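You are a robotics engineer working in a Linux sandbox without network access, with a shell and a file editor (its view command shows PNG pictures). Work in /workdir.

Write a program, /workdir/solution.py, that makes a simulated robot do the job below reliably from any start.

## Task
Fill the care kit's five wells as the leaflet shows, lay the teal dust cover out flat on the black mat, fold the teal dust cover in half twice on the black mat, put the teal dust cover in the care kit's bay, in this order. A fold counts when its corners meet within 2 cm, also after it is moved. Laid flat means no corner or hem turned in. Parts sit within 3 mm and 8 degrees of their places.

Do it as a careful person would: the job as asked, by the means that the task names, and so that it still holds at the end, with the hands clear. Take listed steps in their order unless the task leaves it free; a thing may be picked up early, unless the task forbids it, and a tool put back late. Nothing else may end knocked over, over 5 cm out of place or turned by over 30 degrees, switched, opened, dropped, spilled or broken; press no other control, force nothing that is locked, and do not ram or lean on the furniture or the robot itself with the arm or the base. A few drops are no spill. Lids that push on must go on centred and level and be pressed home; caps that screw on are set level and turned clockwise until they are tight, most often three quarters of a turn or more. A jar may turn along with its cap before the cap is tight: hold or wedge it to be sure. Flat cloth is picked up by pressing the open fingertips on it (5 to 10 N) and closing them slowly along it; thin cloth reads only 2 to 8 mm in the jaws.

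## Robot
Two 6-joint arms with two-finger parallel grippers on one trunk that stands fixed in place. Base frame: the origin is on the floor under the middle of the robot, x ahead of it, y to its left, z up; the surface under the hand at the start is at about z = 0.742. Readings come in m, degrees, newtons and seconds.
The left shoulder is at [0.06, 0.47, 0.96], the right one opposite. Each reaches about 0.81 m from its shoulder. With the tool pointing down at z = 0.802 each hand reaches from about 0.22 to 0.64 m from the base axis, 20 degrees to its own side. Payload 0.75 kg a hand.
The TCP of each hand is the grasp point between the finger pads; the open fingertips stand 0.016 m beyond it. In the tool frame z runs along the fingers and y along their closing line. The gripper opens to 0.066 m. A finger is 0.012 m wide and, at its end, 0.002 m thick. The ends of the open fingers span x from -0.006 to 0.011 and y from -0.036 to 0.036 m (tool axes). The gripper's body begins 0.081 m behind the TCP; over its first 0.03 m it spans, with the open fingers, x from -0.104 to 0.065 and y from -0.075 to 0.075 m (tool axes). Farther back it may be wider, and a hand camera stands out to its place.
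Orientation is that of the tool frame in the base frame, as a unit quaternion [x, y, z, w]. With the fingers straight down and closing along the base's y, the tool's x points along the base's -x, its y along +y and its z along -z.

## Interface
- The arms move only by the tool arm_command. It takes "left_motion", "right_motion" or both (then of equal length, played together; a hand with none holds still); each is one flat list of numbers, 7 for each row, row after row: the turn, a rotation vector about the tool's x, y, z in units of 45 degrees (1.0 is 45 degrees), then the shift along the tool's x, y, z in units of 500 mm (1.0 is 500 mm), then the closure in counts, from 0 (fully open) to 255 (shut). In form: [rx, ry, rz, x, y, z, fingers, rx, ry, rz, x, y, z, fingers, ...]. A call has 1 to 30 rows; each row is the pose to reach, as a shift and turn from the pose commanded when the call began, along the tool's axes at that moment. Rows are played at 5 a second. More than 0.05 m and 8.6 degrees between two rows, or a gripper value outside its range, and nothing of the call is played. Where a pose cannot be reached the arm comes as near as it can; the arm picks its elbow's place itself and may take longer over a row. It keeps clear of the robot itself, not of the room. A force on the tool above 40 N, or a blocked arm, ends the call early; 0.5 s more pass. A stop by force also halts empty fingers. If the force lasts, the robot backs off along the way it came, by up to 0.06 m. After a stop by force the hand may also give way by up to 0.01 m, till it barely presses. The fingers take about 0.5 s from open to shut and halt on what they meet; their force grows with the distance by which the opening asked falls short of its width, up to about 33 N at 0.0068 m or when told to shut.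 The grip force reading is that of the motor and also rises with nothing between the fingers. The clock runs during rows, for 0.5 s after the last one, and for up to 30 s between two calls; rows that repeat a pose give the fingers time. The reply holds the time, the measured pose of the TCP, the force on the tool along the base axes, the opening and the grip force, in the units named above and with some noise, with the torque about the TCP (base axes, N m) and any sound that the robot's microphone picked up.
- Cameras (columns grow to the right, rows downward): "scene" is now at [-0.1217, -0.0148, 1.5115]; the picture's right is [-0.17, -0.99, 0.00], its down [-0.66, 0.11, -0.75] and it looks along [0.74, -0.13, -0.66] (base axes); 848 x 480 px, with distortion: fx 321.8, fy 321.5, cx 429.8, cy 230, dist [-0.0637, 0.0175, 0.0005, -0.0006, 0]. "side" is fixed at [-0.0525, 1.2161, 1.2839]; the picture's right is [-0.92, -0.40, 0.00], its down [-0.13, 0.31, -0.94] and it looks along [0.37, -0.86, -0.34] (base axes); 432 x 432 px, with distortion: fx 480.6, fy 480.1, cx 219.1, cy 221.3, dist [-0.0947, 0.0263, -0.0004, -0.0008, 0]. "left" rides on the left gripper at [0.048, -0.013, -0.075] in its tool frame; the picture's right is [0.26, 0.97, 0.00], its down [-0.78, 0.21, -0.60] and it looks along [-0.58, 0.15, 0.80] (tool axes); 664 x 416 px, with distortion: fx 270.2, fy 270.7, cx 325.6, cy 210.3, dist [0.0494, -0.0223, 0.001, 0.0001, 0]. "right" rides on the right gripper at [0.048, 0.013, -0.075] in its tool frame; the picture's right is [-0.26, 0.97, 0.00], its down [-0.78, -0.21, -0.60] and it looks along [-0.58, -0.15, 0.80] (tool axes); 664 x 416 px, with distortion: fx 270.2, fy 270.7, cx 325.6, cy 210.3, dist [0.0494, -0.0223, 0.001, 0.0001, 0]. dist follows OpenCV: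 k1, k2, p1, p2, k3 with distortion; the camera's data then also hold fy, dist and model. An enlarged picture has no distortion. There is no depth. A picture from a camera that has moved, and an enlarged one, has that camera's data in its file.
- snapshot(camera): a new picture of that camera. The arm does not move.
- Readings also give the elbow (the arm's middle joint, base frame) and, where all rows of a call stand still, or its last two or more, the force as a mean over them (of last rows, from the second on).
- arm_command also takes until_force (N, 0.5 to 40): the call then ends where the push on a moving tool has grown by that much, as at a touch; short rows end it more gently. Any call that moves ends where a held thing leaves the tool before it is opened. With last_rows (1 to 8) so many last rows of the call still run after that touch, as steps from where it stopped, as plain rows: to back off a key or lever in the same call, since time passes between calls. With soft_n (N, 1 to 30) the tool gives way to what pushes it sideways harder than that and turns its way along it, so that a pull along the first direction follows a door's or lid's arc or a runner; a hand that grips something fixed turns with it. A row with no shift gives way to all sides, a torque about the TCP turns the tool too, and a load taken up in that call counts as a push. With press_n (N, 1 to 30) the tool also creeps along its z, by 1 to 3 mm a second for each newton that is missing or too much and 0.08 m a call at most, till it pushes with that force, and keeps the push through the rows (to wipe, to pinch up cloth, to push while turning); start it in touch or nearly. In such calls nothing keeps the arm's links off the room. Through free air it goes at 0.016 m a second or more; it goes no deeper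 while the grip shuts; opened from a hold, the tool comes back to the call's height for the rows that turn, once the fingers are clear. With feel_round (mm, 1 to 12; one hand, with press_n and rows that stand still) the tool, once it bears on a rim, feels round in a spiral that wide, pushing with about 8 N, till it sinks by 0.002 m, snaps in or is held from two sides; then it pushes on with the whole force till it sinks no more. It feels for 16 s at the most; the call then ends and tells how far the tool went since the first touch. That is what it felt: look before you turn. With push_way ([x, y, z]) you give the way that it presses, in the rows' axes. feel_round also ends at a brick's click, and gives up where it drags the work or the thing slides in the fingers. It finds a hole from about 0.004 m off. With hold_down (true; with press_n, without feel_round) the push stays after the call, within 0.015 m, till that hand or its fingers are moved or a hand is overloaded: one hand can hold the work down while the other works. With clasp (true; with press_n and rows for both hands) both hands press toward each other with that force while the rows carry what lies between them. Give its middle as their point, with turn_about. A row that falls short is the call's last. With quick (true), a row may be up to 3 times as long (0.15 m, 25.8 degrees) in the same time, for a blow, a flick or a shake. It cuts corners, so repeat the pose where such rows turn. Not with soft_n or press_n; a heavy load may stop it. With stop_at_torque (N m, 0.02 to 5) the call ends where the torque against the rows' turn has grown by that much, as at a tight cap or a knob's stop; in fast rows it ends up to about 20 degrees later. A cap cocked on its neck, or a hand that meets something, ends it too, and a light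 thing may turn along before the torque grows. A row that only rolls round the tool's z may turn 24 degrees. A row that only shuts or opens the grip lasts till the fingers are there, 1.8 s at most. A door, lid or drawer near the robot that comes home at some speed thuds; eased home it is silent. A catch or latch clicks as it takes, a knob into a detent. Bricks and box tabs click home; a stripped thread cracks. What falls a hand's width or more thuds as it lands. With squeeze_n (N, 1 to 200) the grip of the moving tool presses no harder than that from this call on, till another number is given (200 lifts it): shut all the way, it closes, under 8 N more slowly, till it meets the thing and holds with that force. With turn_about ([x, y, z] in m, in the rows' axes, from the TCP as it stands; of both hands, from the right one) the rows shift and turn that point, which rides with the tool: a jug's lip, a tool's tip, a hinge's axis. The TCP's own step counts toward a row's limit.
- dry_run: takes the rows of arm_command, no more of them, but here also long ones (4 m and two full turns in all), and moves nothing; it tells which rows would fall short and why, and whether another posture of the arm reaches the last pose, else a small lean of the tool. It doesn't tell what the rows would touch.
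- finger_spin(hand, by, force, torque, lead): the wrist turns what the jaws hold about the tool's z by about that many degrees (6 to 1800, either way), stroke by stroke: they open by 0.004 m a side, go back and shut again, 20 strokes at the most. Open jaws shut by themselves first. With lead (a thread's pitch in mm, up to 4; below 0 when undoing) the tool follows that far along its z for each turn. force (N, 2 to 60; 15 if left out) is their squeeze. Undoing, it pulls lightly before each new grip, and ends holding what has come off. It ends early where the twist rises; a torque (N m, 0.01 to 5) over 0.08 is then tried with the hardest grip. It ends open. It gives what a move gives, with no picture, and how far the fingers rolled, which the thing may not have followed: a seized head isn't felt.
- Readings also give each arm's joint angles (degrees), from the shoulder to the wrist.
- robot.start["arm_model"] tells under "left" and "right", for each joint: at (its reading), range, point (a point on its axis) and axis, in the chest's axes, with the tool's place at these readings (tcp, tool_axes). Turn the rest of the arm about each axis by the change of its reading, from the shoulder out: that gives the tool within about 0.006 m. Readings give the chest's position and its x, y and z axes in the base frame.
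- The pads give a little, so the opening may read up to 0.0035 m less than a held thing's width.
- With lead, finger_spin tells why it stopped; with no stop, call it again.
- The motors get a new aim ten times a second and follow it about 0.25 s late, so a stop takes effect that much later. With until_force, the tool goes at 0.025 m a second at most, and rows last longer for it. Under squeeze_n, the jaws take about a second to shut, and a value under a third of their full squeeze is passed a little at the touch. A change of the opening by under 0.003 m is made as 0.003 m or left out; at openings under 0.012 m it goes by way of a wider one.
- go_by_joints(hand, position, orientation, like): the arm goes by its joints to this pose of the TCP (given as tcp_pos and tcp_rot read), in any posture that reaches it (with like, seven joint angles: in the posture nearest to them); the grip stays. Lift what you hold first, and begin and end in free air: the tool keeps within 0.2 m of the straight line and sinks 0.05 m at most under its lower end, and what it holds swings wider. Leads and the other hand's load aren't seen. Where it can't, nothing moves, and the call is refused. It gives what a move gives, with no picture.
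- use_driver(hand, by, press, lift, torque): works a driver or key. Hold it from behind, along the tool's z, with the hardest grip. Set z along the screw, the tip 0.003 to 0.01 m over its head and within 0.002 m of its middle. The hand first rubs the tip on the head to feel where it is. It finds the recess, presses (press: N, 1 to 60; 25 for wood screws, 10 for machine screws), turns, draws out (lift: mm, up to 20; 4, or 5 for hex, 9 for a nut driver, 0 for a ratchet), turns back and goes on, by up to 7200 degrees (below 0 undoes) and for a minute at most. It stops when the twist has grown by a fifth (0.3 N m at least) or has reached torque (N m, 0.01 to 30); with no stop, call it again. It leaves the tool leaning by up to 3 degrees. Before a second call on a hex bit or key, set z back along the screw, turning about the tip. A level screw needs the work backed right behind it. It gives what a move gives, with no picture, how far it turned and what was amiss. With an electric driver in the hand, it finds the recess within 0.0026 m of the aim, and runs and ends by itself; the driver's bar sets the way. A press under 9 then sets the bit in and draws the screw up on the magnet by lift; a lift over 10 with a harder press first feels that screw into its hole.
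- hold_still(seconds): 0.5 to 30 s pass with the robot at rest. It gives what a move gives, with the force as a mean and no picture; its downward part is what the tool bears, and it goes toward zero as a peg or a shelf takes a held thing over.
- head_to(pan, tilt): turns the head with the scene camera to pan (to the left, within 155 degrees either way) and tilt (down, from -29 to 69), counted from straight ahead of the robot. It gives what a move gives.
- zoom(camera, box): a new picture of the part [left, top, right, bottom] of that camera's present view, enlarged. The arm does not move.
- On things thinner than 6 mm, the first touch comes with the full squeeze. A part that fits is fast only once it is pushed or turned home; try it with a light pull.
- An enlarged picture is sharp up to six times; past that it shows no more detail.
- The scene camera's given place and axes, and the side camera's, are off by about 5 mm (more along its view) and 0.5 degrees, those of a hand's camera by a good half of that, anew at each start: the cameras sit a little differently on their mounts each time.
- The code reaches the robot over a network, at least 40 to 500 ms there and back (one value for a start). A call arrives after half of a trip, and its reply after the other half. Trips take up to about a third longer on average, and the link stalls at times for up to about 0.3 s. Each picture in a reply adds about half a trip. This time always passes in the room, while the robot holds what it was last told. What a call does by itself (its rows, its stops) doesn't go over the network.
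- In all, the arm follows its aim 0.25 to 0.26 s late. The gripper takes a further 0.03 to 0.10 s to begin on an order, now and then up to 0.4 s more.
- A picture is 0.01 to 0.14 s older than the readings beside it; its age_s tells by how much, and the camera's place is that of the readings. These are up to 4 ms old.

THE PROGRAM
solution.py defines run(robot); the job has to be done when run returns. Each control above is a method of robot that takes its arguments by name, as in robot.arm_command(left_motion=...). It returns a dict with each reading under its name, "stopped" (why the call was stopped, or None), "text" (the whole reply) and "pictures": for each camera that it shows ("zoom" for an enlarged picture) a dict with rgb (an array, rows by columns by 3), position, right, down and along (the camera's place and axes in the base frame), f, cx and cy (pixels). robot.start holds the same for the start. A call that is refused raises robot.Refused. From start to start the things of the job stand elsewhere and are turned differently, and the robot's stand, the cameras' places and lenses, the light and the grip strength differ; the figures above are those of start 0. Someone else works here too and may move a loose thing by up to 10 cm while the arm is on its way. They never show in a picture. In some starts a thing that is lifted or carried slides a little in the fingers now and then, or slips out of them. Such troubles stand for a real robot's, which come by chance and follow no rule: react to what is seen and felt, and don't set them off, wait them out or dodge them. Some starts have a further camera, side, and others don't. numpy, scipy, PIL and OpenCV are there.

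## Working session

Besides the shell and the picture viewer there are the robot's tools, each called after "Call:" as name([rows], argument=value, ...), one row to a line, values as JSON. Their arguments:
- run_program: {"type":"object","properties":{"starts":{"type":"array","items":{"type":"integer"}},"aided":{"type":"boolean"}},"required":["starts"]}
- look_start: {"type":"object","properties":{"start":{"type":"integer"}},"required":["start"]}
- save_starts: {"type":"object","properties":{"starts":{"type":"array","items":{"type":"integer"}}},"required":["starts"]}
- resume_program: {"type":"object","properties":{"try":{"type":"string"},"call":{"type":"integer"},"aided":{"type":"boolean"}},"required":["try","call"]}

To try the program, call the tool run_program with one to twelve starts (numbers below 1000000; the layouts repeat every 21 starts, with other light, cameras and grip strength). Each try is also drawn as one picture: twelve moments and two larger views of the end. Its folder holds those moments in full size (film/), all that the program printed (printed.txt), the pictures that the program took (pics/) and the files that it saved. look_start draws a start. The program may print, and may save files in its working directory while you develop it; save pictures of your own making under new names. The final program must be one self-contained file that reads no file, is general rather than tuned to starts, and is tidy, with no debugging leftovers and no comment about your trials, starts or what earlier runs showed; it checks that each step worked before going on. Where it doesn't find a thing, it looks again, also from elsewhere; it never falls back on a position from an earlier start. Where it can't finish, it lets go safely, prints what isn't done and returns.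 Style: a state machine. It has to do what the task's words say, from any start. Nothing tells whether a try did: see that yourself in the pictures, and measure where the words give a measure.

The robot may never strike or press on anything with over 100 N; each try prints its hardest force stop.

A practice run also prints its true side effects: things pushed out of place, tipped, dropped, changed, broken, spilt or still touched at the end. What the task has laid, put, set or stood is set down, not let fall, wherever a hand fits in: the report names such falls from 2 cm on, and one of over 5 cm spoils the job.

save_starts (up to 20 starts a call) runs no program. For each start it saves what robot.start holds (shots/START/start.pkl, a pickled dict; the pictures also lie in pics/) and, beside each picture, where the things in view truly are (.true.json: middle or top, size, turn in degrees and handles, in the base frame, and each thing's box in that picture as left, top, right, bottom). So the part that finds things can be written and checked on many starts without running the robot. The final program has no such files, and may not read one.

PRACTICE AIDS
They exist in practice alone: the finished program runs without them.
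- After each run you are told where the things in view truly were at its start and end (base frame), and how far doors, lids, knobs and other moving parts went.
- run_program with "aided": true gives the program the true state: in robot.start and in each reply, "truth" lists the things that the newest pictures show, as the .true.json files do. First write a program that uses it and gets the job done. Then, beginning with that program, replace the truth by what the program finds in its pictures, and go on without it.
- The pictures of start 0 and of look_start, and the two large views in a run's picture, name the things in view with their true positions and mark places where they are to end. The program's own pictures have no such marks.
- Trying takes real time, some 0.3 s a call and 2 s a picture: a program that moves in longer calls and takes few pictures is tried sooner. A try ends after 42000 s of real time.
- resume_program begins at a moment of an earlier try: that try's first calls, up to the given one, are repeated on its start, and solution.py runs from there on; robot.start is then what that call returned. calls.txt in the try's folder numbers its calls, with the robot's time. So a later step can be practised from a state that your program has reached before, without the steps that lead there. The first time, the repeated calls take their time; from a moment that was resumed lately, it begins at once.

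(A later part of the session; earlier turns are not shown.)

```bash
cd /workdir/dev; cat p6_cloth.py p7_moves.py
```

```text
# ---------------------------------------------------------------- seeing the cloth

CLOTH = np.array([0.30, 0.44])  # along x and y, once it is laid out
STRIP, PACKET = CLOTH / [2, 1], CLOTH / 2
HEM_SPAN, DIAGONAL_SPAN = 0.422, 0.485  # between two pinches, when the cloth is taut
CLOTH_Z = MAT_Z + 0.0012

Tip = collections.namedtuple("Tip", "point inward angle clutter")


def teal(camera):
    """Mask of the cloth's colour."""
    red, green, blue = cv2.split(cv2.GaussianBlur(camera.rgb.astype(np.float32), (0, 0), 0.8))
    cyan = np.minimum(green, blue)
    return (cyan - red > 0.24 * cyan + 4) & (abs(green - blue) < 0.55 * (np.maximum(green, blue) - red))


def dark_lines(camera, mask):
    """The thin shadows that hems and folds throw on the cloth below them, from 0 to 1."""
    value = cv2.GaussianBlur(np.log(camera.rgb[..., 1:].astype(np.float32).mean(2) + 3), (0, 0), 1.0)
    xx, yy, xy = (cv2.Sobel(value, -1, dx, dy, ksize=3) / 4 for dx, dy in ((2, 0), (0, 2), (1, 1)))
    ridge = (xx + yy) / 2 + np.hypot((xx - yy) / 2, xy)
    within = cv2.erode(mask.astype(np.uint8), np.ones((5, 5), np.uint8)) > 0
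    grain = max(float(np.median(ridge[within])), 0.002) if within.any() else 1.0
    return cv2.dilate(np.clip(ridge / (3 * grain) - 1, 0, 1) * within, np.ones((3, 3), np.uint8))


class Outline:
    """The cloth's silhouette and the lines within it, laid onto the mat's plane."""

    def __init__(self, camera, contour, z):
        self.cut_off = bool(((contour < 2) | (contour > camera.size - 3)).any())
        points = camera.ground(ndimage.gaussian_filter1d(contour, 1.0, axis=0, mode="wrap"), z)[:, :2]
        if cv2.contourArea(points.astype(np.float32), True) < 0:
            points = points[::-1]
        closed = np.vstack([points, points[:1]])
        run = np.r_[0, np.cumsum(length(np.diff(closed, axis=0)))]
        marks = np.arange(0, run[-1], 0.001)
        self.points = np.c_[np.interp(marks, run, closed[:, 0]), np.interp(marks, run, closed[:, 1])]
        self.area = cv2.contourArea(points.astype(np.float32))
        self.grid = Grid(points.min(0) - 0.06, points.max(0) + 0.06, 0.001)
        self.mask = self.grid.fill(points)
        self.centre = self.grid.xy[self.mask].mean(0)
        self.depth = self.grid.cell * (ndimage.distance_transform_edt(self.mask) - ndimage.distance_transform_edt(~self.mask))
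        seen = cv2.fillPoly(np.zeros(camera.rgb.shape[:2], np.uint8), [contour.astype(np.int32)], 1)
        self.lines = self.grid.view(camera, z, dark_lines(camera, seen))
        self.tips = self.find_tips()

    def inside(self, xy):
        """How far inside the silhouette these points lie; below zero outside."""
        return self.grid.read(self.depth, xy, -0.06, 1)

    def find_tips(self):
        """The places where the silhouette comes to a point."""
        def opening_angle(reach):
            ahead, behind = (np.roll(self.points, k, 0) - self.points for k in (-reach, reach))
            angle = np.arctan2((normal_of(ahead) * behind).sum(1), (ahead * behind).sum(1)) % (2 * np.pi)
            return np.degrees(angle), unit(unit(ahead) + unit(behind))

        wide, inward = opening_angle(25)
        angle = 0.6 * wide + 0.4 * opening_angle(8)[0]
        tips = []
        for i in np.flatnonzero((angle == ndimage.minimum_filter1d(angle, 51, mode="wrap")) & (angle < 150)):
            near = self.mask & (length(self.grid.xy - self.points[i]) < 0.035)
            tips.append(Tip(self.points[i], inward[i], angle[i], float(self.lines[near].mean()) if near.any() else 1.0))
        return tips

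    def hem_between(self, start, end):
        """The likeliest hem from one point to another: the share of it that shows, and its length."""
        along, offsets = np.linspace(start, end, int(length(end - start) / 0.004)), np.arange(-0.06, 0.0601, 0.002)
        step = length(along[1] - along[0])
        places = along[:, None] + offsets[:, None] * normal_of(unit(end - start))
        shows = np.maximum(self.grid.read(self.lines, places, 0.0, 1), abs(self.inside(places)) < 0.003)
        moves = np.arange(-2, 3)
        detour = 2 * (np.hypot(1, moves * 0.002 / step) - 1)
        cost, origins = abs(offsets) * 1000, []
        for row in shows[1:]:
            options = np.array([np.roll(np.r_[cost, [1e3] * 2], move)[:-2] for move in moves]) + detour[:, None]
            origins.append(moves[options.argmin(0)])
            cost = options.min(0) + 1 - row
        path = [int(np.argmin(cost + abs(offsets) * 1000))]
        for origin in reversed(origins):
            path.append(path[-1] - origin[path[-1]])
        path = np.array(path[::-1])
        rise = np.diff(ndimage.gaussian_filter1d(offsets[path], 2, mode="nearest"))
        return float(shows[np.arange(len(path)), path].mean()), float(np.hypot(step, rise).sum())

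    def long_hems(self):
        """Pairs of tips that look like the ends of a long hem, as (doubt, left tip, right tip), best first."""
        found = []
        for one, two in itertools.combinations([tip for tip in self.tips if tip.angle < 135], 2):
            if CLOTH[1] - 0.09 < length(one.point - two.point) < CLOTH[1] + 0.025:
                share, span = self.hem_between(one.point, two.point)
                ends = sum(2 * tip.clutter + max(0.0, tip.angle - 100) / 100 for tip in (one, two))
                far_side = (one.point[0] + two.point[0]) / 2 > self.centre[0] + 0.02
                doubt = 4 * (1 - share) + 20 * max(0.0, abs(span - CLOTH[1] + 0.005) - 0.01) + ends + 0.3 * far_side
                found.append((doubt, *sorted((one, two), key=lambda tip: -tip.point[1])))
        return sorted(found, key=lambda hem: hem[0])

    def box(self):
        """Corners of the tightest rectangle: near left, far left, far right, near right."""
        corners = cv2.boxPoints(cv2.minAreaRect(self.points.astype(np.float32))).astype(float)
        return corners[[np.argmax(corners @ way(direction)) for direction in (135, 45, -45, -135)]]

    def rectangle(self):
        """Middle of the tightest rectangle, the direction of its long sides, and its width and length."""
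        middle, sides, turn = cv2.minAreaRect(self.points.astype(np.float32))
        return np.array(middle), way(turn if sides[0] > sides[1] else turn + 90), np.sort(sides)

    def edge(self, point, direction):
        """Where the silhouette ends along the direction, near this point."""
        steps = np.arange(-0.05, 0.05, 0.0005)
        within = steps[self.inside(point + steps[:, None] * direction) > 0]
        if not len(within):
            raise Trouble("the dust cover does not lie as it should")
        return point + direction * within.max()

    def corners(self):
        """The silhouette's outermost points toward the corners of its box."""
        box = self.box()
        outward = unit(box - np.roll(box, 1, 0)) + unit(box - np.roll(box, -1, 0))
        return self.points[np.argmax(self.points @ outward.T, 0)]

    def hem_corners(self):
        """The corners as the hems near them point to them; a curled tip does not mislead here."""
        box = self.box()
        ways = np.stack([unit(box - np.roll(box, turn, 0)) for turn in (1, -1)], 1)
        return np.array([sum(out * (self.edge(corner - 0.055 * other, out) @ out) for out, other in (pair, pair[::-1]))
                         for corner, pair in zip(self.corners(), ways)])

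    def outer_corner(self, near, along, out):
        """Where the outermost of the stacked hems meet, near this point; along and out are their outward ways."""
        end = self.edge(near - 0.04 * out, along) @ along
        flank = self.points[(abs(self.points @ along - end + 0.012) < 0.02) & (abs((self.points - near) @ out) < 0.06)]
        if not len(flank):
            raise Trouble("the dust cover does not lie as it should")
        return along * end + out * (flank @ out).max()

    def tip_at(self, point):
        near = self.grid.xy[self.mask & (length(self.grid.xy - point) < 0.035)]
        return Tip(point, unit(near.mean(0) - point), 360 * len(near) * self.grid.cell ** 2 / (math.pi * 0.035 ** 2), 0.0)

    def bite(self, spot, jaw_way, widest):
        """Middle and opening of jaws that close through the spot: astride the cloth, or else across its nearer edge."""
        steps, direction = np.arange(-0.06, 0.0601, 0.001), way(jaw_way)
        lines = spot + steps[:, None, None] * direction + np.array([[-0.006], [0.0], [0.006]]) * normal_of(direction)
        free = (self.inside(lines) < 0).all(1)
        low, high = max(steps[free & (steps < 0)], default=-0.06), min(steps[free & (steps > 0)], default=0.06)
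        if high - low < 0.052:
            return spot + direction * (low + high) / 2, min(high - low + 0.018, 0.064)
        edge, sign = (low, 1) if -low < high else (high, -1)
        return spot + direction * (edge + sign * (widest / 2 - 0.007)), widest


def find_cloth(camera, z=CLOTH_Z):
    mask = cv2.morphologyEx(teal(camera).astype(np.uint8), cv2.MORPH_OPEN, np.ones((2, 2), np.uint8))
    mask = cv2.morphologyEx(mask, cv2.MORPH_CLOSE, np.ones((3, 3), np.uint8))
    contours = [c[:, 0].astype(float) for c in cv2.findContours(mask, cv2.RETR_EXTERNAL, cv2.CHAIN_APPROX_NONE)[0]
                if len(c) > 20]
    contours = [c for c in contours if (camera.ray(c)[:, 2] < -0.2).all() and camera.ground(c, z)[:, 0].min() < 0.8]
    if not contours:
        return None
    outline = Outline(camera, max(contours, key=lambda c: cv2.contourArea(c.astype(np.float32))), z)
    return outline if outline.area > 0.003 else None


def hem_band(camera, near, out):
    """Where the lowest hem runs near this point, and how much of it the hem above leaves bare."""
    steps = np.arange(-0.04, 0.03, 0.00025)
    places = near + steps[:, None, None] * out + np.linspace(-0.016, 0.016, 17)[:, None] * normal_of(out)
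    pixels = camera.pixel(at(places, MAT_Z + 0.002))
    covered = steps[sample(teal(camera).astype(np.float32), pixels, 0.0).mean(1) > 0.5]
    if len(covered) < 20:
        raise Trouble("the dust cover does not lie as it should")
    shade = np.log(sample(camera.rgb[..., 1], pixels, 0.0) + 3).mean(1)
    dips = ndimage.gaussian_filter1d(shade, 3, order=2) * (abs(covered.max() - 0.016 - steps) < 0.0125)
    return near + covered.max() * out, covered.max() - steps[dips.argmax()] if dips.max() > 0.0012 else 0.0


def finger_lead(camera, plan, out):
    """How far the open fingertips, which touch the cloth, stand out beyond its upper hem."""
    edge, bare = hem_band(camera, plan.point, out)
    steps, aside = np.arange(-0.02, -0.0015, 0.00025), np.linspace(-0.005, 0.005, 21)
    cloth, leads = teal(camera).astype(np.float32), []
    for side in (-1, 1):
        places = edge + steps[:, None, None] * out + (side * plan.opening / 2 + aside)[:, None] * normal_of(out)
        hidden = (sample(cloth, camera.pixel(at(places, MAT_Z + 0.002)), 0.0) < 0.5).any(1)
        leads.append(steps[np.argmin(np.r_[hidden[:-1], False])] + bare)
    return np.array(leads)

# ---------------------------------------------------------------- handling the containers

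SQUEEZE = 24.0

# the hand, how high on the item and how deep it grips, its axes there and at the goal, the goal, and whether that is a well
Move = collections.namedtuple("Move", "name height depth take put goal packs")


def swing_onto(start, end):
    """The shortest turn that takes one direction onto another."""
    normal = cross(start, end)
    return rot(unit(normal) * math.atan2(length(normal), start @ end))


def stands(place):
    return place.axis[2] > 0.8


def grip_pose(place, axes, height, depth):
    """The pose in which the fingers reach so deep past the item's axis, at this height on it."""
    return tip_pose(place.foot + height * place.axis + depth * axes[:, 2], axes)


def best_grip(arm, place, tilt, height, depth, opening, blocks):
    """The best axes for a hand that is tilted so far against the item's axis: (cost, axes) or None."""
    options, frame = [], swing_onto(UP, place.axis)
    for azimuth in heading(place.axis) + np.arange(0, 360, 15):
        axes = frame @ attitude(azimuth, tilt)
        pose = grip_pose(place, axes, height, depth)
        swing, stretch = wrap(azimuth_of(axes) - arm.bearing(pose[0])), arm.stretch(*pose)
        if axes[2, 2] < -0.55 and abs(axes[2, 1]) < 0.2 and abs(swing) < 140 and 0.24 < stretch < 0.583:
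            gap = hand_gap(pose, opening, blocks)
            if gap > 0.003:
                view = least_gap(blocks, np.linspace(place.foot, pose[0] + axes @ CAMERA_PLACE + 0.03 * UP, 12))
                cost = (8 * (1 + axes[2, 2]) + (swing / 90) ** 2 + 60 * max(stretch - 0.565, 0)
                        + 200 * max(0.016 - gap, 0) + 150 * np.clip(0.012 - view, 0, 0.02))
                options.append((cost, axes, pose))
    for cost, axes, pose in sorted(options, key=lambda option: option[0]):
        q = arm.posture(*pose)
        if q is not None and abs(q[5]) < 2.6 and q[4] > 0.3 and forearm_gap(arm, q, blocks) > 0.01:
            return cost, axes
    return None


def clear_opening(item, packs=False):
    return min(2 * item.radius + (0.009 if packs else 0.022), FULL_OPENING)


def plan_move(arms, item, place, goal, blocks, packs=False):
    """The best way for one of these arms to take the item from its place to the goal; or None."""
    if stands(place):
        tilts, height, depth = range(0, 30 if packs else 50, 10), item.grip, 0.007
    else:
        tilts = (-45, 45, -36, 36, -54, 54) if stands(goal) else (-90, 90, -70, 70, -55, 55)
        height, depth = item.height / 2, min(item.radius - 0.004, 0.01)
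    moves = []
    for arm, tilt in itertools.product(arms, tilts):
        take = best_grip(arm, place, tilt, height, depth, clear_opening(item), blocks)
        put = take and best_grip(arm, goal, tilt, height, depth, clear_opening(item, packs), blocks)
        if put:
            moves.append((take[0] + put[0], Move(arm.name, height, depth, take[1], put[1], goal, packs)))
    return min(moves, key=lambda move: move[0])[1] if moves else None


def grips(arm, item):
    return abs(arm.opening - 2 * item.radius + 0.001) < 0.006


class Load:
    """An item in a hand: its place in the tool's frame, and how its near side looks from the hand camera."""

    def __init__(self, arm, item, place, camera):
        self.arm, self.item = arm, item
        pos, axes = arm.pose
        self.foot, self.axis = (place.foot - pos) @ axes * [1, 0, 1], unit(place.axis @ axes * [1, 0, 1])
        self.facing = unit(cross(cross(self.axis, CAMERA_PLACE - self.foot), self.axis))
        self.marks = self.markings(camera, self.foot, self.axis, self.facing)

    @property
    def place(self):
        pos, axes = self.arm.pose
        return Place(pos + axes @ self.foot, axes @ self.axis)

    @property
    def points(self):
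        return hull_points(self.item, Place(self.foot, self.axis))

    def held(self):
        return grips(self.arm, self.item)

    def pose_for(self, place, axes):
        """The tool's pose, with axes near these, that brings the item to this place."""
        axes = swing_onto(axes @ self.axis, place.axis) @ axes
        return place.foot - axes @ self.foot, axes

    def markings(self, camera, feet, axis, facing):
        """The changes of shade along lines up the item's near side, for each of these places of its foot."""
        pos, axes = self.arm.pose
        angles = np.radians(np.linspace(-50, 50, 15))[:, None, None]
        lines = (self.item.radius * (np.cos(angles) * facing + np.sin(angles) * cross(axis, facing))
                 + np.outer(np.arange(0.003, self.item.rings[-1][0] + 0.004, 0.001), axis))
        shades = sample(np.log(camera.rgb.min(2) + 20.0), camera.pixel(pos + (feet[..., None, None, :] + lines) @ axes.T), 0.0)
        changes = np.tanh(8 * ndimage.gaussian_filter1d(shades, 1.0, order=1, mode="nearest"))
        return unit(changes.reshape(*feet.shape[:-1], -1))

    def review(self, camera):
        """Finds out from the hand's picture how the item has slid in the fingers; True if it has swung in them."""
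        options, slides, pivot = [], np.arange(-0.024, 0.0241, 0.0005), TIP - [0.0, 0.0, 0.007]
        for swing in (degrees for degrees in range(-45, 46) if not 0 < abs(degrees) < 5):
            turn = rot([0.0, math.radians(swing), 0.0])
            feet = pivot + (self.foot - pivot + np.outer(slides, self.axis)) @ turn.T
            match = self.markings(camera, feet, turn @ self.axis, turn @ self.facing) @ self.marks - 3 * abs(slides)
            options.append((match.max() - 0.12 * bool(swing), feet[match.argmax()], turn, swing))
        match, foot, turn, swing = max(options, key=lambda option: option[0])
        hook("review", self, match, foot, swing)
        if match > 0.4:
            self.foot, self.axis, self.facing = foot, turn @ self.axis, turn @ self.facing
        return match > 0.4 and swing != 0
```

```bash
cd /workdir/dev; cat p7_pinch.py p7_stroke.py
```

```text
# ---------------------------------------------------------------- handling the cloth

STIFFNESS = np.array([340.0, 340.0, 340.0, 100.0, 100.0, 100.0])  # N m a radian, for each joint
PRESS = 7.0
LAYER = 0.002
DECK = Block((0.0, 0.0), 0.895, half=(0.157, 0.8))  # the robot's own


class Slip(Trouble):
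    """What a hand held has left it."""


class Pinch:
    """Where and how a hand pinches cloth.

    layers counts the cloth under the finger on the tool's -y and +y side; still is the side (-1 or 1) whose
    finger stays put while the other sweeps, or 0 if both move.
    """

    def __init__(self, point, azimuth, tilt, opening, layers, still=0, cost=0.0):
        self.point, self.azimuth, self.tilt, self.opening = np.array(point[:2], float), azimuth, tilt, opening
        self.layers, self.still, self.cost = layers, still, cost

    def pose(self, rise=0.0, opening=None):
        """The tool's pose once the jaws have closed to this opening."""
        opening = max(self.opening if opening is None else opening, 2 * LAYER * max(*self.layers, 1))
        low, high = (max(LAYER * count - 0.001, 0.0006) for count in self.layers)
        bank = float(np.clip((high - low) / opening, -0.12, 0.12))
        centre = self.point + self.still * way(self.azimuth + 90) * (self.opening - opening) / 2
        level = (low + high) / 2 + self.still * (high - low - bank * opening) / 2
        level += 0.005 * abs(math.sin(math.radians(self.tilt)))
        return tip_pose(at(centre, MAT_Z + level + rise), attitude(self.azimuth, self.tilt, math.degrees(bank)))

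    def shut(self):
        """Where the fingers meet."""
        return self.point + self.still * way(self.azimuth + 90) * self.opening / 2


def azimuth_of(axes):
    return heading(axes[:, 1]) - 90


def upright(arm, tip, azimuth):
    """The pose with the fingers' ends at tip, as upright as the reach and as near the azimuth as the wrist allows."""
    bearing = arm.bearing(tip)
    return leaned(arm, np.asarray(tip, float), attitude(bearing + np.clip(wrap(azimuth - bearing), -120, 120)))


def pinch_options(arm, point, jaw_way, opening, layers, still, blocks, cost=0.0):
    """The ways, best first, in which the arm can pinch with jaws that close along jaw_way."""
    options = []
    for flip in (1, -1):
        azimuth = jaw_way - 90 * flip
        swing = wrap(azimuth - arm.bearing(point))
        for tilt in (-40, -34, -28, -20, -10, 0, 10, 20, 28, 34, 40) if abs(swing) < 165 else ():
            plan = Pinch(point, azimuth, tilt, opening, layers[::flip], still * flip)
            stretch = [arm.stretch(*plan.pose(0.0, width)) for width in (opening, 0.0)]
            plan.cost = cost + (tilt / 25) ** 2 + (swing / 80) ** 2 + max(0, max(stretch) - 0.57) * 80
            if min(stretch) > 0.24 and max(stretch) < 0.588:
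                options.append(plan)
    for plan in sorted(options, key=lambda plan: plan.cost):
        if hand_gap(plan.pose(), opening, blocks) > 0.005:
            q = arm.posture(*plan.pose())
            if q is not None and abs(q[5]) < 2.88 and q[4] > 0.3 and forearm_gap(arm, q, blocks) > 0.01:
                yield plan


def plan_pinch(arm, outline, spot, jaw_way, blocks, weight, facing):
    """The best way for this arm to pinch the cloth at the spot, with jaws closing about along jaw_way; or None.

    If facing is a point, the hand's azimuth has to be toward it.
    """
    plans = []
    for off in sorted(range(-60, 61, 10), key=abs):
        cost = weight * (off / 20) ** 2
        if all(cost < plan.cost for plan in plans):
            point, opening = outline.bite(spot, jaw_way + off, 0.056)
            layers = (outline.inside(point + np.outer([-1, 1], way(jaw_way + off)) * opening / 2) > 0).astype(int)
            options = pinch_options(arm, point, jaw_way + off, opening, layers, layers[1] - layers[0], blocks, cost)
            plans += itertools.islice((plan for plan in options
                                       if facing is None or way(plan.azimuth) @ unit(facing[:2] - spot) > -0.1), 1)
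    return min(plans, key=lambda plan: plan.cost, default=None)


def plan_tip_pinch(arm, outline, tip, blocks, facing=None):
    """A pinch astride a pointed tip, or across the edge of a blunt one."""
    pointed = tip.angle < 118
    spot = tip.point + tip.inward * (0.022 if tip.angle < 85 else 0.016)
    return plan_pinch(arm, outline, spot, heading(tip.inward) + 90 * pointed, blocks, 1.0 if pointed else 0.3, facing)


def holds(arm):
    return arm.grip > 250 and arm.opening > 0.0003


def pressing(arm, q, force, opening):
    """The row that holds the fingertips at this posture and presses them down; it leads the joints past their friction."""
    pos, _, points, ways = arm.chain(q)
    levers, (sag, trail) = Arm.jacobian(pos, points, ways)[2], arm.play(q)
    return np.r_[q - sag - force * levers / STIFFNESS - trail * np.clip(levers / 0.15, -1, 1) * np.clip(force, 0, 1), counts(opening)]


def pinch(rig, plans, blocks, tries=1):
    """Presses the open fingertips down, closes them slowly and lifts a little; returns the hands that hold cloth."""
    travel(rig, {name: plan.pose(0.035) for name, plan in plans.items()}, blocks,
           {name: plan.opening for name, plan in plans.items()})
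    empty = dict(plans)
    for left in reversed(range(tries)):
        touch_down(rig, empty)
        gather(rig, empty)
        lift_pinch(rig, empty)
        empty = {name: plan for name, plan in empty.items() if not holds(rig[name])}
        if not empty or not left:
            break
        hook("note", "pinch again", list(empty))
        for name, plan in empty.items():
            plan.opening = min(plan.opening + 0.005, 0.064)
            rig.jaws([name], plan.opening)
    return [name for name in plans if name not in empty]


def touch_down(rig, plans, force=PRESS):
    """Lowers the open fingertips onto the cloth and presses them down."""
    hook("hover", rig, plans)
    postures = rig.trace({name: [plan.pose()] for name, plan in plans.items()}, 0.035, 36)
    rig.send({name: rig.aims(name, postures[name]) + [pressing(rig[name], postures[name][-1], force, plan.opening)]
              for name, plan in plans.items()})
    hook("down", rig, plans)


def draw_back(rig, plans, shifts):
    """Moves the pressing fingertips, and the top layer with them, by these shifts."""
    starts = {name: rig[name].tip[:2] for name in shifts}
    for _ in range(4):
        tracks = {}
        for name, shift in shifts.items():
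            arm, plan = rig[name], plans[name]
            left = length(shift) - (arm.tip[:2] - starts[name]) @ unit(shift)
            for _ in range(3 if left > 0.001 else 0):
                plan.point = plan.point + unit(shift) * left / 3
                tracks.setdefault(name, []).append(pressing(arm, arm.nearest(*plan.pose(), arm.q), 0.6 * PRESS, plan.opening))
        if not tracks:
            return
        rig.send(tracks)


def gather(rig, plans, force=PRESS):
    """Closes the pressing fingertips slowly."""
    tracks = {name: [] for name in plans}
    for name, plan in plans.items():
        q = rig[name].q
        for share in np.linspace(1, 0, 17)[1:]:
            q = rig[name].nearest(*plan.pose(0.0, share * plan.opening), q)
            tracks[name].append(pressing(rig[name], q, force * (0.4 + 0.5 * share), share * plan.opening))
    done = 0
    for least in range(1, 16, 2):
        if rig.send({name: track[done:] for name, track in tracks.items()}):
            break
        done = max(least, min(int(np.interp(-rig[name].opening, [-plan.opening, 0], [-1, 15])) for name, plan in plans.items()))
    hook("shut", rig, plans)


def lift_pinch(rig, plans, rise=0.035):
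    rig.jaws(plans, 0.0)
    for _ in range(3):
        if rig.move({name: [plan.pose(rise, 0.0)] for name, plan in plans.items()}, speed=0.05, opening=0.0):
            break
    hook("lift", rig, plans)


def carry_along(rig, postures, holders=None):
    """Moves hands, of which these or all hold something, and goes on after a stop as long as they still hold it."""
    for _ in range(4):
        arrived = rig.follow(postures)
        if not all(holds(rig[name]) for name in holders or postures):
            raise Slip("the load slipped out of the fingers")
        if arrived:
            return
        done = int(np.argmin(sum(length(np.array(track) - rig[name].q) for name, track in postures.items())))
        postures = {name: [rig[name].q] + track[min(done + 1, len(track) - 1):] for name, track in postures.items()}
    raise Trouble(f"the hand keeps being stopped: {rig.stopped}")


def carry(rig, paths, speed=0.13):
    carry_along(rig, rig.trace(paths, speed, 36))


def held_path(rig, pinches, steps):
    """Poses that carry what these pinches hold, taut and as one piece, through steps of (place, rise, turn)."""
    middle, paths = np.mean([plan.point for plan in pinches.values()], 0), {}
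    for name, plan in pinches.items():
        arm, (pos, axes), paths[name] = rig[name], plan.pose(0.0, 0.0), []
        offset = plan.point - middle + 0.0013 * unit(plan.point - middle)
        for place, rise, turn in steps:
            tip = at(place, (pos + axes @ TIP)[2] + rise) + rot(UP * math.radians(turn)) @ at(offset, 0.0)
            swing = wrap(plan.azimuth - arm.bearing(plan.point)) + turn + arm.bearing(plan.point) - arm.bearing(tip)
            twist = np.clip(swing, -155, 155) - swing
            paths[name].append(leaned(arm, tip, rot(UP * math.radians(turn + twist)) @ axes, 0.585))
    return paths


def let_go(rig, aways, opening=0.03):
    """Opens the jaws, each toward the given direction while its other finger stays put, and lifts them clear."""
    starts = {}
    for name, away in aways.items():
        axes = rig[name].pose[1]
        shift = axes[:, 1] * float(np.clip(3 * (at(away, 0.0) @ axes[:, 1]), -1, 1)) * opening / 2
        starts[name] = rig[name].tip + at(shift, max(shift[2], 0.0) + 0.001), axes
    rig.move({name: [leaned(rig[name], tip, axes, 0.588)] for name, (tip, axes) in starts.items()}, 0.02, opening=opening)
    rig.move({name: [leaned(rig[name], tip + at(aways[name] * out, up), axes, 0.588) for out, up in ((0.004, 0.025), (0.01, 0.06))]
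              for name, (tip, axes) in starts.items()}, speed=0.08, opening=opening)


def flat_axes(side, direction, dip, roll=0.0):
    """Tool axes for a flat grip from the left or the right: one finger above the other, pointing down by dip."""
    return attitude(side * direction, 90 - dip) @ rot([0, 0, -side * math.radians(90 + roll)])


def draw_out(rig, names, opening=0.018):
    """Opens leaning jaws above their lower fingers, and draws them back from the cloth."""
    paths = {}
    for name in names:
        tip, axes = rig[name].tip, rig[name].pose[1]
        tip = tip + axes[:, 1] * np.clip(3 * axes[2, 1], -1, 1) * opening / 2
        paths[name] = [leaned(rig[name], tip - back * axes[:, 2], axes, 0.588) for back in (0.0, 0.07)]
    rig.move({name: path[:1] for name, path in paths.items()}, 0.02, opening=opening)
    rig.move({name: path[1:] for name, path in paths.items()}, 0.06)


def pointing_in(arm, tip, dip, roll):
    """The pose at tip in which the fingers point across to the other side, as far as the reach allows."""
    for direction in range(-90, -44, 2):
        axes = flat_axes(SIDE[arm.name], direction, dip, roll)
        if arm.stretch(*tip_pose(tip, axes)) < 0.58:
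            break
    return leaned(arm, np.asarray(tip), axes, 0.582)


class Stroke:
    """One finger pins the layers down, by bite inside a corner, while the other sweeps along the way out to its tip."""

    def __init__(self, arm, corner, out, bite, layers, steepest, still, tilt):
        self.arm, self.corner, self.out, self.bite = arm, corner, out, bite
        self.steepest, self.still, self.tilt = math.radians(steepest), still, tilt
        self.pin, self.pile = corner - bite * out, min(LAYER * layers, 0.007)
        self.azimuth, self.widest = heading(out) + 90 * still, min(bite + 0.011, 0.062)

    def pose(self, opening, sweeping=0.0, rise=0.0):
        """The pose at this opening, with the sweeping finger so high above the mat, or as near to that as it comes."""
        bank = float(np.clip(math.atan2(self.pile - sweeping, max(opening, 0.004)), -self.steepest, self.steepest))
        height = self.pile - opening * math.sin(bank) / 2 + 0.002 * abs(math.sin(bank))
        height += 0.005 * abs(math.sin(math.radians(self.tilt))) + rise
        return tip_pose(at(self.pin + self.out * opening * math.cos(bank) / 2, MAT_Z + height),
                        attitude(self.azimuth, self.tilt, self.still * math.degrees(bank)))


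def plan_stroke(rig, name, corner, out, bite, layers, blocks, onward=None):
    """The best stroke for this hand at the corner; onward gives the poses that it must then be able to go through."""
    arm, options, bank = rig[name], [], min(6 * layers, 24)
    for off, share, still, tilt in itertools.product(range(-32, 33, 8), (1, 0.75, 0.5), (1, -1), range(-48, 49, 4)):
        stroke = Stroke(arm, corner, way(heading(out) + off), bite, layers, share * bank, still, tilt)
        swing = wrap(stroke.azimuth - arm.bearing(corner))
        if abs(swing) < 165 and arm.stretch(*stroke.pose(0.0)) < 0.588:
            poses = [stroke.pose(opening) for opening in (stroke.widest, 0.015, 0.0)]
            stretch = max(arm.stretch(*pose) for pose in poses)
            cost = (off / 14) ** 2 + 4 * (1 - share) + (tilt / 25) ** 2 + (swing / 80) ** 2 + 80 * max(stretch - 0.57, 0)
            options += [(cost, stroke, poses)] * bool(stretch < 0.588)
    for bend, (_, stroke, poses) in itertools.product((0.5, 0.3), sorted(options, key=lambda option: option[0])):
        if any(hand_gap(pose, opening, blocks) < 0.004 or least_gap([DECK], pose[0] + BODY_POINTS @ pose[1].T) < 0.02
               for pose, opening in zip(poses, (stroke.widest, 0.015, 0.0))):
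            continue
        postures = [arm.posture(*pose) for pose in poses]
        if all(q is not None and abs(q[5]) < 2.88 and q[4] > bend and forearm_gap(arm, q, blocks) > 0.01 for q in postures):
            try:
                if onward is not None:
                    rig.trace({name: onward(stroke)}, 0.2, 60, {name: postures[-1]})
                return stroke
            except Trouble:
                continue
    raise Trouble(f"the {name} hand cannot work at the corner at {np.round(corner, 3)}")


def play_strokes(rig, strokes, keys):
    """Takes the hands through keys of (rows to get there, share of the widest opening, the sweeping finger's
    height over the pinning one or None for on the mat, height of both, force)."""
    tracks, shares = {}, []
    for name, stroke in strokes.items():
        arm, postures = rig[name], [rig[name].q]
        marks = np.array([(share, 0.0 if over is None else stroke.pile + over, *rest) for _, share, over, *rest in keys])
        steps = np.vstack([np.linspace(a, b, key[0] + 1)[1:] for a, b, key in zip(marks, marks[1:], keys[1:])])
        for share, sweeping, rise, _ in steps:
            q = arm.solve(*stroke.pose(share * stroke.widest, sweeping, rise), postures[-1])
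            postures.append(postures[-1] if q is None else q)
        tracks[name], shares = rig.aims(name, postures), steps[:, 0]
        for row, q, (share, _, _, force) in zip(tracks[name], postures[1:], steps):
            pos, _, points, ways = arm.chain(q)
            row[:6] -= force * Arm.jacobian(pos, points, ways)[2] / STIFFNESS
            row[6] = counts(share * stroke.widest)
    done = 0
    while done < len(shares) and not rig.send({name: track[done:] for name, track in tracks.items()}):
        reached = np.mean([rig[name].opening / stroke.widest for name, stroke in strokes.items()])
        done = max(done + 3, int(np.argmin(abs(shares - reached))))


def iron(rig, strokes, blocks):
    """Pins the cloth with shut fingers and opens them, so that one strokes the corner out flat."""
    travel(rig, {name: stroke.pose(0.0, stroke.pile, 0.04) for name, stroke in strokes.items()}, blocks, 0.0, 0.8)
    play_strokes(rig, strokes, [(0, 0, 0, 0.04, 0), (5, 0, 0, 0, 0), (1, 0, 0, 0, PRESS)])
    play_strokes(rig, strokes, [(0, 0, 0, 0, PRESS), (3, 0.3, 0.003, 0, PRESS), (7, 1, 0.003, 0, PRESS)])
    rig.move({name: [stroke.pose(stroke.widest, stroke.pile, 0.045)] for name, stroke in strokes.items()}, 0.08)
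    hook("stroke", rig, strokes, "ironed")
```

```bash
cd /workdir/dev; cat p1_base.py; sed -n 150,335p p2_arm.py; cat view.py; grep -n "def variant" -A8 devkit.py
```

```text
"""Packs a care kit with two arms: five containers into their wells, then the dust cover, spread and folded, into the bay."""
import collections
import copy
import itertools
import math

import cv2
import numpy as np
from scipy import ndimage
from scipy.optimize import least_squares, minimize
from scipy.spatial.transform import Rotation

HANDS = ("left", "right")
SIDE = {"left": 1.0, "right": -1.0}
OTHER = {"left": "right", "right": "left"}
UP = np.array([0.0, 0.0, 1.0])

MAT_Z = 0.742
TABLE_Z = MAT_Z - 0.002
MAT_HALF = np.array([0.2, 0.25])
TABLE_EDGE = 0.23  # from the middle of the mat toward the robot
FULL_OPENING = 0.066
TIP = np.array([0.003, 0.0, 0.016])  # middle of the fingers' ends, in the tool frame
CAMERA_PLACE = np.array([0.048, 0.0, -0.075])


class Trouble(Exception):
    """A step did not work."""


# ---------------------------------------------------------------- geometry

def unit(v):
    v = np.asarray(v, float)
    return v / np.maximum(np.linalg.norm(v, axis=-1, keepdims=True), 1e-12)


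def length(v):
    return np.linalg.norm(v, axis=-1)


def rot(vector):
    return cv2.Rodrigues(np.asarray(vector, float))[0]


def rotvec(matrix):
    return Rotation.from_matrix(matrix).as_rotvec()


def cross(a, b):
    return a[..., [1, 2, 0]] * b[..., [2, 0, 1]] - a[..., [2, 0, 1]] * b[..., [1, 2, 0]]


def at(xy, z):
    """Points of the plane, set at height z."""
    xy = np.asarray(xy, float)[..., :2]
    return np.concatenate([xy, np.broadcast_to(np.asarray(z, float)[..., None], xy.shape[:-1] + (1,))], -1)


def heading(v):
    return math.degrees(math.atan2(v[1], v[0]))


def way(degrees):
    return np.array([math.cos(math.radians(degrees)), math.sin(math.radians(degrees))])


def wrap(degrees, period=360.0):
    return (degrees + period / 2) % period - period / 2


def normal_of(v):
    """The plane vector turned a quarter turn to the left."""
    v = np.asarray(v, float)
    return np.stack([-v[..., 1], v[..., 0]], -1)


def attitude(azimuth, tilt=0.0, bank=0.0):
    """Tool axes: fingers down, swung by tilt toward the azimuth and by bank to its left; jaws close across it."""
    a, t, b = np.radians([azimuth, tilt, bank])
    return rot([0, 0, a]) @ rot([b, 0, 0]) @ rot([0, -t, 0]) @ np.diag([-1.0, 1.0, -1.0])


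class Camera:
    """One picture, with its lens and pose."""

    def __init__(self, picture):
        self.rgb = picture["rgb"]
        self.pos = np.array(picture["position"], float)
        u, _, v = np.linalg.svd(np.array([picture["right"], picture["down"], picture["along"]], float).T)
        self.axes = u @ v
        self.focal = np.array([picture["f"], picture.get("fy", picture["f"])], float)
        self.centre = np.array([picture["cx"], picture["cy"]], float)
        self.lens = np.array(picture.get("dist", np.zeros(5)), float)
        self.size = np.array(self.rgb.shape[1::-1])

    def placed(self, axes, pos):
        other = copy.copy(self)
        other.axes, other.pos = axes, pos
        return other

    def _distort(self, x, y):
        k1, k2, p1, p2, k3 = self.lens
        r2 = np.minimum(x * x + y * y, 3.0)
        gain = 1 + r2 * (k1 + r2 * (k2 + r2 * k3))
        return x * gain + 2 * p1 * x * y + p2 * (r2 + 2 * x * x), y * gain + p1 * (r2 + 2 * y * y) + 2 * p2 * x * y

    def pixel(self, points):
        local = (np.asarray(points, float) - self.pos) @ self.axes
        depth = np.maximum(local[..., 2], 1e-3)
        return np.stack(self._distort(local[..., 0] / depth, local[..., 1] / depth), -1) * self.focal + self.centre

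    def local_ray(self, pixels):
        seen = (np.asarray(pixels, float) - self.centre) / self.focal
        x, y = seen[..., 0], seen[..., 1]
        for _ in range(6):
            dx, dy = self._distort(x, y)
            x, y = x + seen[..., 0] - dx, y + seen[..., 1] - dy
        return unit(np.stack([x, y, np.ones_like(x)], -1))

    def ray(self, pixels):
        return self.local_ray(pixels) @ self.axes.T

    def ground(self, pixels, z):
        ray = self.ray(pixels)
        return self.pos + ray * ((z - self.pos[2]) / ray[..., 2])[..., None]

    def shows(self, points, margin=0.0):
        pixels = self.pixel(points)
        ahead = (np.asarray(points) - self.pos) @ self.axes[:, 2] > 0.02
        return ahead & (pixels >= margin).all(-1) & (pixels <= self.size - 1 - margin).all(-1)

    def light(self):
        """The picture in linear light."""
        return (self.rgb.astype(np.float32) / 255) ** 2.2


def sample(image, pixels, outside=np.nan, order=1):
    return ndimage.map_coordinates(image, [pixels[..., 1], pixels[..., 0]], order=order, cval=outside, output=float)


class Grid:
    """A raster over the table: rows run along x, columns along y."""

    def __init__(self, low, high, cell):
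        self.low, self.cell = np.asarray(low, float), cell
        self.shape = tuple(np.ceil((np.asarray(high) - self.low) / cell).astype(int))
        self.xy = self.place(np.stack(np.indices(self.shape), -1))

    def place(self, index):
        return self.low + np.asarray(index, float) * self.cell

    def index(self, xy):
        return (np.asarray(xy, float)[..., :2] - self.low) / self.cell

    def read(self, image, xy, outside=0.0, order=0):
        return sample(image, np.atleast_2d(self.index(xy))[..., ::-1], outside, order)

    def view(self, camera, z, image=None):
        """The camera's picture (or an image of its size), laid onto the plane at height z."""
        pixels = camera.pixel(at(self.xy, z)).astype(np.float32)
        return cv2.remap(camera.rgb if image is None else image, pixels[..., 0], pixels[..., 1], cv2.INTER_LINEAR)

    def fill(self, polygon):
        mask = np.zeros(self.shape, np.uint8)
        cv2.fillPoly(mask, [np.round(self.index(polygon)[:, ::-1] * 16).astype(np.int32)], 1, shift=4)
        return mask > 0


def blend(start, goal, share):
    """The pose part of the way between two poses."""
    return start[0] + (goal[0] - start[0]) * share, start[1] @ rot(rotvec(start[1].T @ goal[1]) * share)


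def counts(opening):
    return float(np.clip(255 * (1 - opening / FULL_OPENING), 0, 255))


class Rig:
    """The robot's controls, in true coordinates and with the joints' sag and friction made up for."""

    def __init__(self, robot):
        self.robot = robot
        self.arms = {name: Arm(name, robot.start) for name in HANDS}
        self.stopped = None
        self.head_turn, self.head_shift = np.eye(3), np.zeros(3)
        self.head = None

    def __getitem__(self, name):
        return self.arms[name]

    def note(self, reply):
        for arm in self.arms.values():
            arm.read(reply)
        self.stopped = reply["stopped"] or ("out of reach" if "out of reach" in reply.get("text", "") else None)
        return reply

    def wait(self, seconds):
        self.note(self.robot.hold_still(seconds=seconds))

    def jump(self, name, q):
        """Goes to a posture by the joints, in free air; after it the arm's aim is known exactly."""
        arm = self[name]
        aim = q - arm.play(q)[0]
        pos, axes = arm.chain(aim)[:2]
        like = np.insert(np.degrees(aim), 2, 0.0)
        self.note(self.robot.go_by_joints(hand=name, position=pos.tolist(), like=like.tolist(),
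                                          orientation=Rotation.from_matrix(axes).as_quat().tolist()))
        arm.aim, arm.adrift = aim, False

    def arrive(self, postures):
        """Checks, in free air, that the hands have come to the ends of these tracks, and sets them right if not."""
        for name, track in postures.items():
            arm, limit = self[name], self[name].play(track[-1])[1] + 0.028
            if (abs(arm.q - track[-1]) > limit).any():
                hook("astray", self, name, track[-1])
                self.jump(name, track[-1])
                if (abs(arm.q - track[-1]) > 1.5 * limit).any():
                    raise Trouble(f"the {name} hand is held up on its way")

    def motion(self, name, rows):
        """Rows of joint aims and a grip, in the form that the robot takes."""
        origin, frame = self[name].chain(self[name].aim)[:2]
        poses = [self[name].chain(row)[:2] for row in rows]
        return np.ravel([np.r_[np.degrees(rotvec(frame.T @ axes)) / 45, (pos - origin) @ frame / 0.5, row[6]]
                         for (pos, axes), row in zip(poses, rows)]).tolist()

    def allows(self, name, postures):
        """True unless the robot would hold the arm back on this track, for the sake of its own body."""
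        rows = self.aims(name, postures)
        rows = rows[::-math.ceil(len(rows) / 30)][::-1]
        return "fall short" not in self.robot.dry_run(**{name + "_motion": self.motion(name, rows)})["text"]

    def send(self, tracks, **options):
        """Plays rows of joint aims and a grip, one list for each hand. False if the robot stopped early."""
        rows = {name: [np.r_[self[name].aim, self[name].grip]] for name in tracks}
        for k in range(len(next(iter(tracks.values())))):
            parts = 1
            for name, track in tracks.items():
                before, after = self[name].chain(rows[name][-1]), self[name].chain(track[k])
                turn = math.degrees(length(rotvec(before[1].T @ after[1])))
                parts = max(parts, math.ceil(length(after[0] - before[0]) / 0.048), math.ceil(turn / 8.3))
            for name, track in tracks.items():
                rows[name] += list(np.linspace(rows[name][-1], track[k], parts + 1)[1:])
        total = len(next(iter(rows.values()))) - 1
        size = math.ceil(total / math.ceil(total / 30))
        for first in range(1, total + 1, size):
            motions = {name + "_motion": self.motion(name, track[first:first + size]) for name, track in rows.items()}
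            reply = self.note(self.robot.arm_command(**motions, **options))
            for name, track in rows.items():
                last = track[first:first + size][-1]
                self[name].aim, self[name].grip = last[:6], last[6]
            if self.stopped:
                for arm in (self[name] for name in (HANDS if reply["stopped"] else rows)):
                    arm.aim, arm.adrift = arm.q - arm.play(arm.q)[0], True
                return False
        return True

    def trace(self, paths, speed, spin, begin=None):
        """Joint readings, row by row, that take each hand along its path of poses; the hands keep in step."""
        postures = {name: [begin[name] if begin else self[name].q] for name in paths}
        now = {name: self[name].true_chain(postures[name][0])[:2] for name in paths}
        legs = len(next(iter(paths.values())))
        spans = []
        for leg in range(legs):
            span = 1e-6
            for name, path in paths.items():
                start, goal = path[leg - 1] if leg else now[name], path[leg]
                span = max(span, length(goal[0] - start[0]) / speed,
                           math.degrees(length(rotvec(start[1].T @ goal[1]))) / spin)
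            spans.append(span)
        times = np.r_[0, np.cumsum(spans)]
        for moment in np.linspace(0, times[-1], max(1, math.ceil(times[-1] / 0.2)) + 1)[1:]:
            leg = min(int(np.searchsorted(times, moment)) - 1, legs - 1)
            for name, path in paths.items():
                pose = blend(path[leg - 1] if leg else now[name], path[leg], (moment - times[leg]) / spans[leg])
                q = self[name].solve(*pose, postures[name][-1])
                if q is None:
                    raise Trouble(f"the {name} hand cannot reach {np.round(pose[0], 3)}")
                postures[name].append(q)
        return postures

    def aims(self, name, postures, opening=None):
        """Rows that lead each joint by as much as it will trail."""
        arm, rows = self[name], []
        grips = np.linspace(arm.grip, arm.grip if opening is None else counts(opening), len(postures))[1:]
        for before, q, closure in zip(postures, postures[1:], grips):
            sag, trail = arm.play(q)
            rows.append(np.r_[q - sag + trail * np.clip((q - before) / 0.0008, -1, 1), closure])
        return rows

    def move(self, paths, speed=0.18, spin=36.0, opening=None, **options):
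        """Takes hands along straight legs through the given true poses. False if the robot stopped early."""
        return self.follow(self.trace(paths, speed, spin), opening, **options)

    def follow(self, postures, opening=None, **options):
        openings = opening if isinstance(opening, dict) else dict.fromkeys(postures, opening)
        return self.send({name: self.aims(name, track, openings[name]) for name, track in postures.items()}, **options)

    def creep(self, name, goal, rows=1):
        """Rows to a near goal that lead each joint by as much as it trails now, if it goes on the same way."""
        arm = self[name]
        q = arm.solve(*goal, arm.q)
        if q is None:
            raise Trouble(f"the {name} hand cannot reach {np.round(goal[0], 3)}")
        sag, trail = arm.play(arm.q)
        error = q - arm.q
        lead = (arm.aim + sag - arm.q) * np.sign(error)
        lead = np.where(lead > 0.5 * trail, np.minimum(lead, 2 * trail), 0.85 * trail) * np.sign(error)
        return [np.r_[np.where(abs(error) > 0.0006, step - arm.play(step)[0] + lead, arm.aim), arm.grip]
                for step in np.linspace(arm.q, q, rows + 1)[1:]]

    def settle(self, goals, within=0.0008, tries=4):
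        """Works off what is left between the hands and their goals, in free air."""
        for _ in range(tries):
            tracks = {name: self.creep(name, (pos, axes)) for name, (pos, axes) in goals.items()
                      if length(self[name].pose[0] - pos) > within or length(rotvec(self[name].pose[1].T @ axes)) > 0.012}
            if not tracks or not self.send(tracks):
                return

    def jaws(self, names, opening, rows=1, **options):
        """Changes the opening over so many rows while the arms hold their aims."""
        tracks = {name: [np.r_[self[name].aim, closure]
                         for closure in np.linspace(self[name].grip, counts(opening), rows + 1)[1:]] for name in names}
        return self.send(tracks, **options)

    def turn_head(self, pan, tilt):
        self.note(self.robot.head_to(pan=pan, tilt=tilt))
        self.wait(0.5)

    def _true_camera(self, name, picture):
        camera = Camera(picture)
        if name == "scene":
            return camera.placed(camera.axes @ self.head_turn, camera.pos + camera.axes @ self.head_shift)
        arm = self[name]
        camera.mount = arm.read_axes.T @ camera.axes, (camera.pos - arm.read_pos) @ arm.read_axes
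        camera.q, camera.opening = arm.q, arm.opening
        camera.axes, camera.pos = arm.camera_pose(arm.q, camera.mount)
        return camera

    def look(self, name):
        camera = self._true_camera(name, self.robot.snapshot(camera=name)["pictures"][name])
        if name == "scene":
            self.head = camera
        return camera

    def enlarge(self, points, margin=6):
        """An enlarged picture from the head camera that holds all these points."""
        pixels = self.head.pixel(points)
        low = np.clip(pixels.min(0) - margin, 0, self.head.size - 21)
        high = np.clip(pixels.max(0) + margin, low + 20, self.head.size - 1)
        reply = self.robot.zoom(camera="scene", box=[int(v) for v in (*low, *high)])
        return self._true_camera("scene", reply["pictures"]["zoom"])

import sys,pickle,glob,re,numpy as np,cv2
def load(run):
    L=[]
    with open(f'/workdir/runs/{run}/log.pkl','rb') as f:
        while True:
            try: L.append(pickle.load(f))
            except EOFError: return L
def sheet(ims,n,w,out='a.png'):
    T=[]
    for tag,im in ims:
        h=int(w*482/848); s=min(w/im.shape[1],h/im.shape[0]); r=cv2.resize(im,None,fx=s,fy=s,interpolation=cv2.INTER_AREA); c=np.zeros((h,w,3),np.uint8); c[:r.shape[0],:r.shape[1]]=r[:h,:w]
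        cv2.putText(c,tag,(3,13),0,.45,(255,0,0),1); T.append(c)
    while len(T)%n: T.append(T[0]*0)
    cv2.imwrite('/workdir/pics/'+out,np.vstack([np.hstack(T[i:i+n]) for i in range(0,len(T),n)])[...,::-1])
if __name__=='__main__':
    pat,n,w=sys.argv[1],int(sys.argv[2]),int(sys.argv[3]); ims=[]
    for run in sys.argv[4:]:
        for e in load(run):
            if re.search(pat,e['tag']): ims.append((f"{run.split('start')[1]}:{e['n']} {e['tag']}",e.get('drawn',e['rgb'])))
    sheet(ims,n,w); print(len(ims))
99:def variant(tag):
100-    for k in range(100):
101-        try: os.mkdir('/workdir/dev/cache/var_%s_%d'%(tag,k)); return k
102-        except FileExistsError: pass
103-def lean(rig,h): R=rig[h].pose[1]; return 'bank %.2f tilt %.2f'%(np.degrees(np.arcsin(R[2,1])),np.degrees(np.arcsin(R[2,0])))
104-def corners_txt(spy):
105-    t=spy.thing('cover')
106-    if t is None: return None
107-    C=np.array(t['own_corners']); return 'open %.2f top %.3f %s sides %s diag %s'%(t['lies_open'],t['top_z'],C.tolist(),length(C-np.roll(C,-1,0)).round(3),length(C[:2]-C[2:]).round(3))
```

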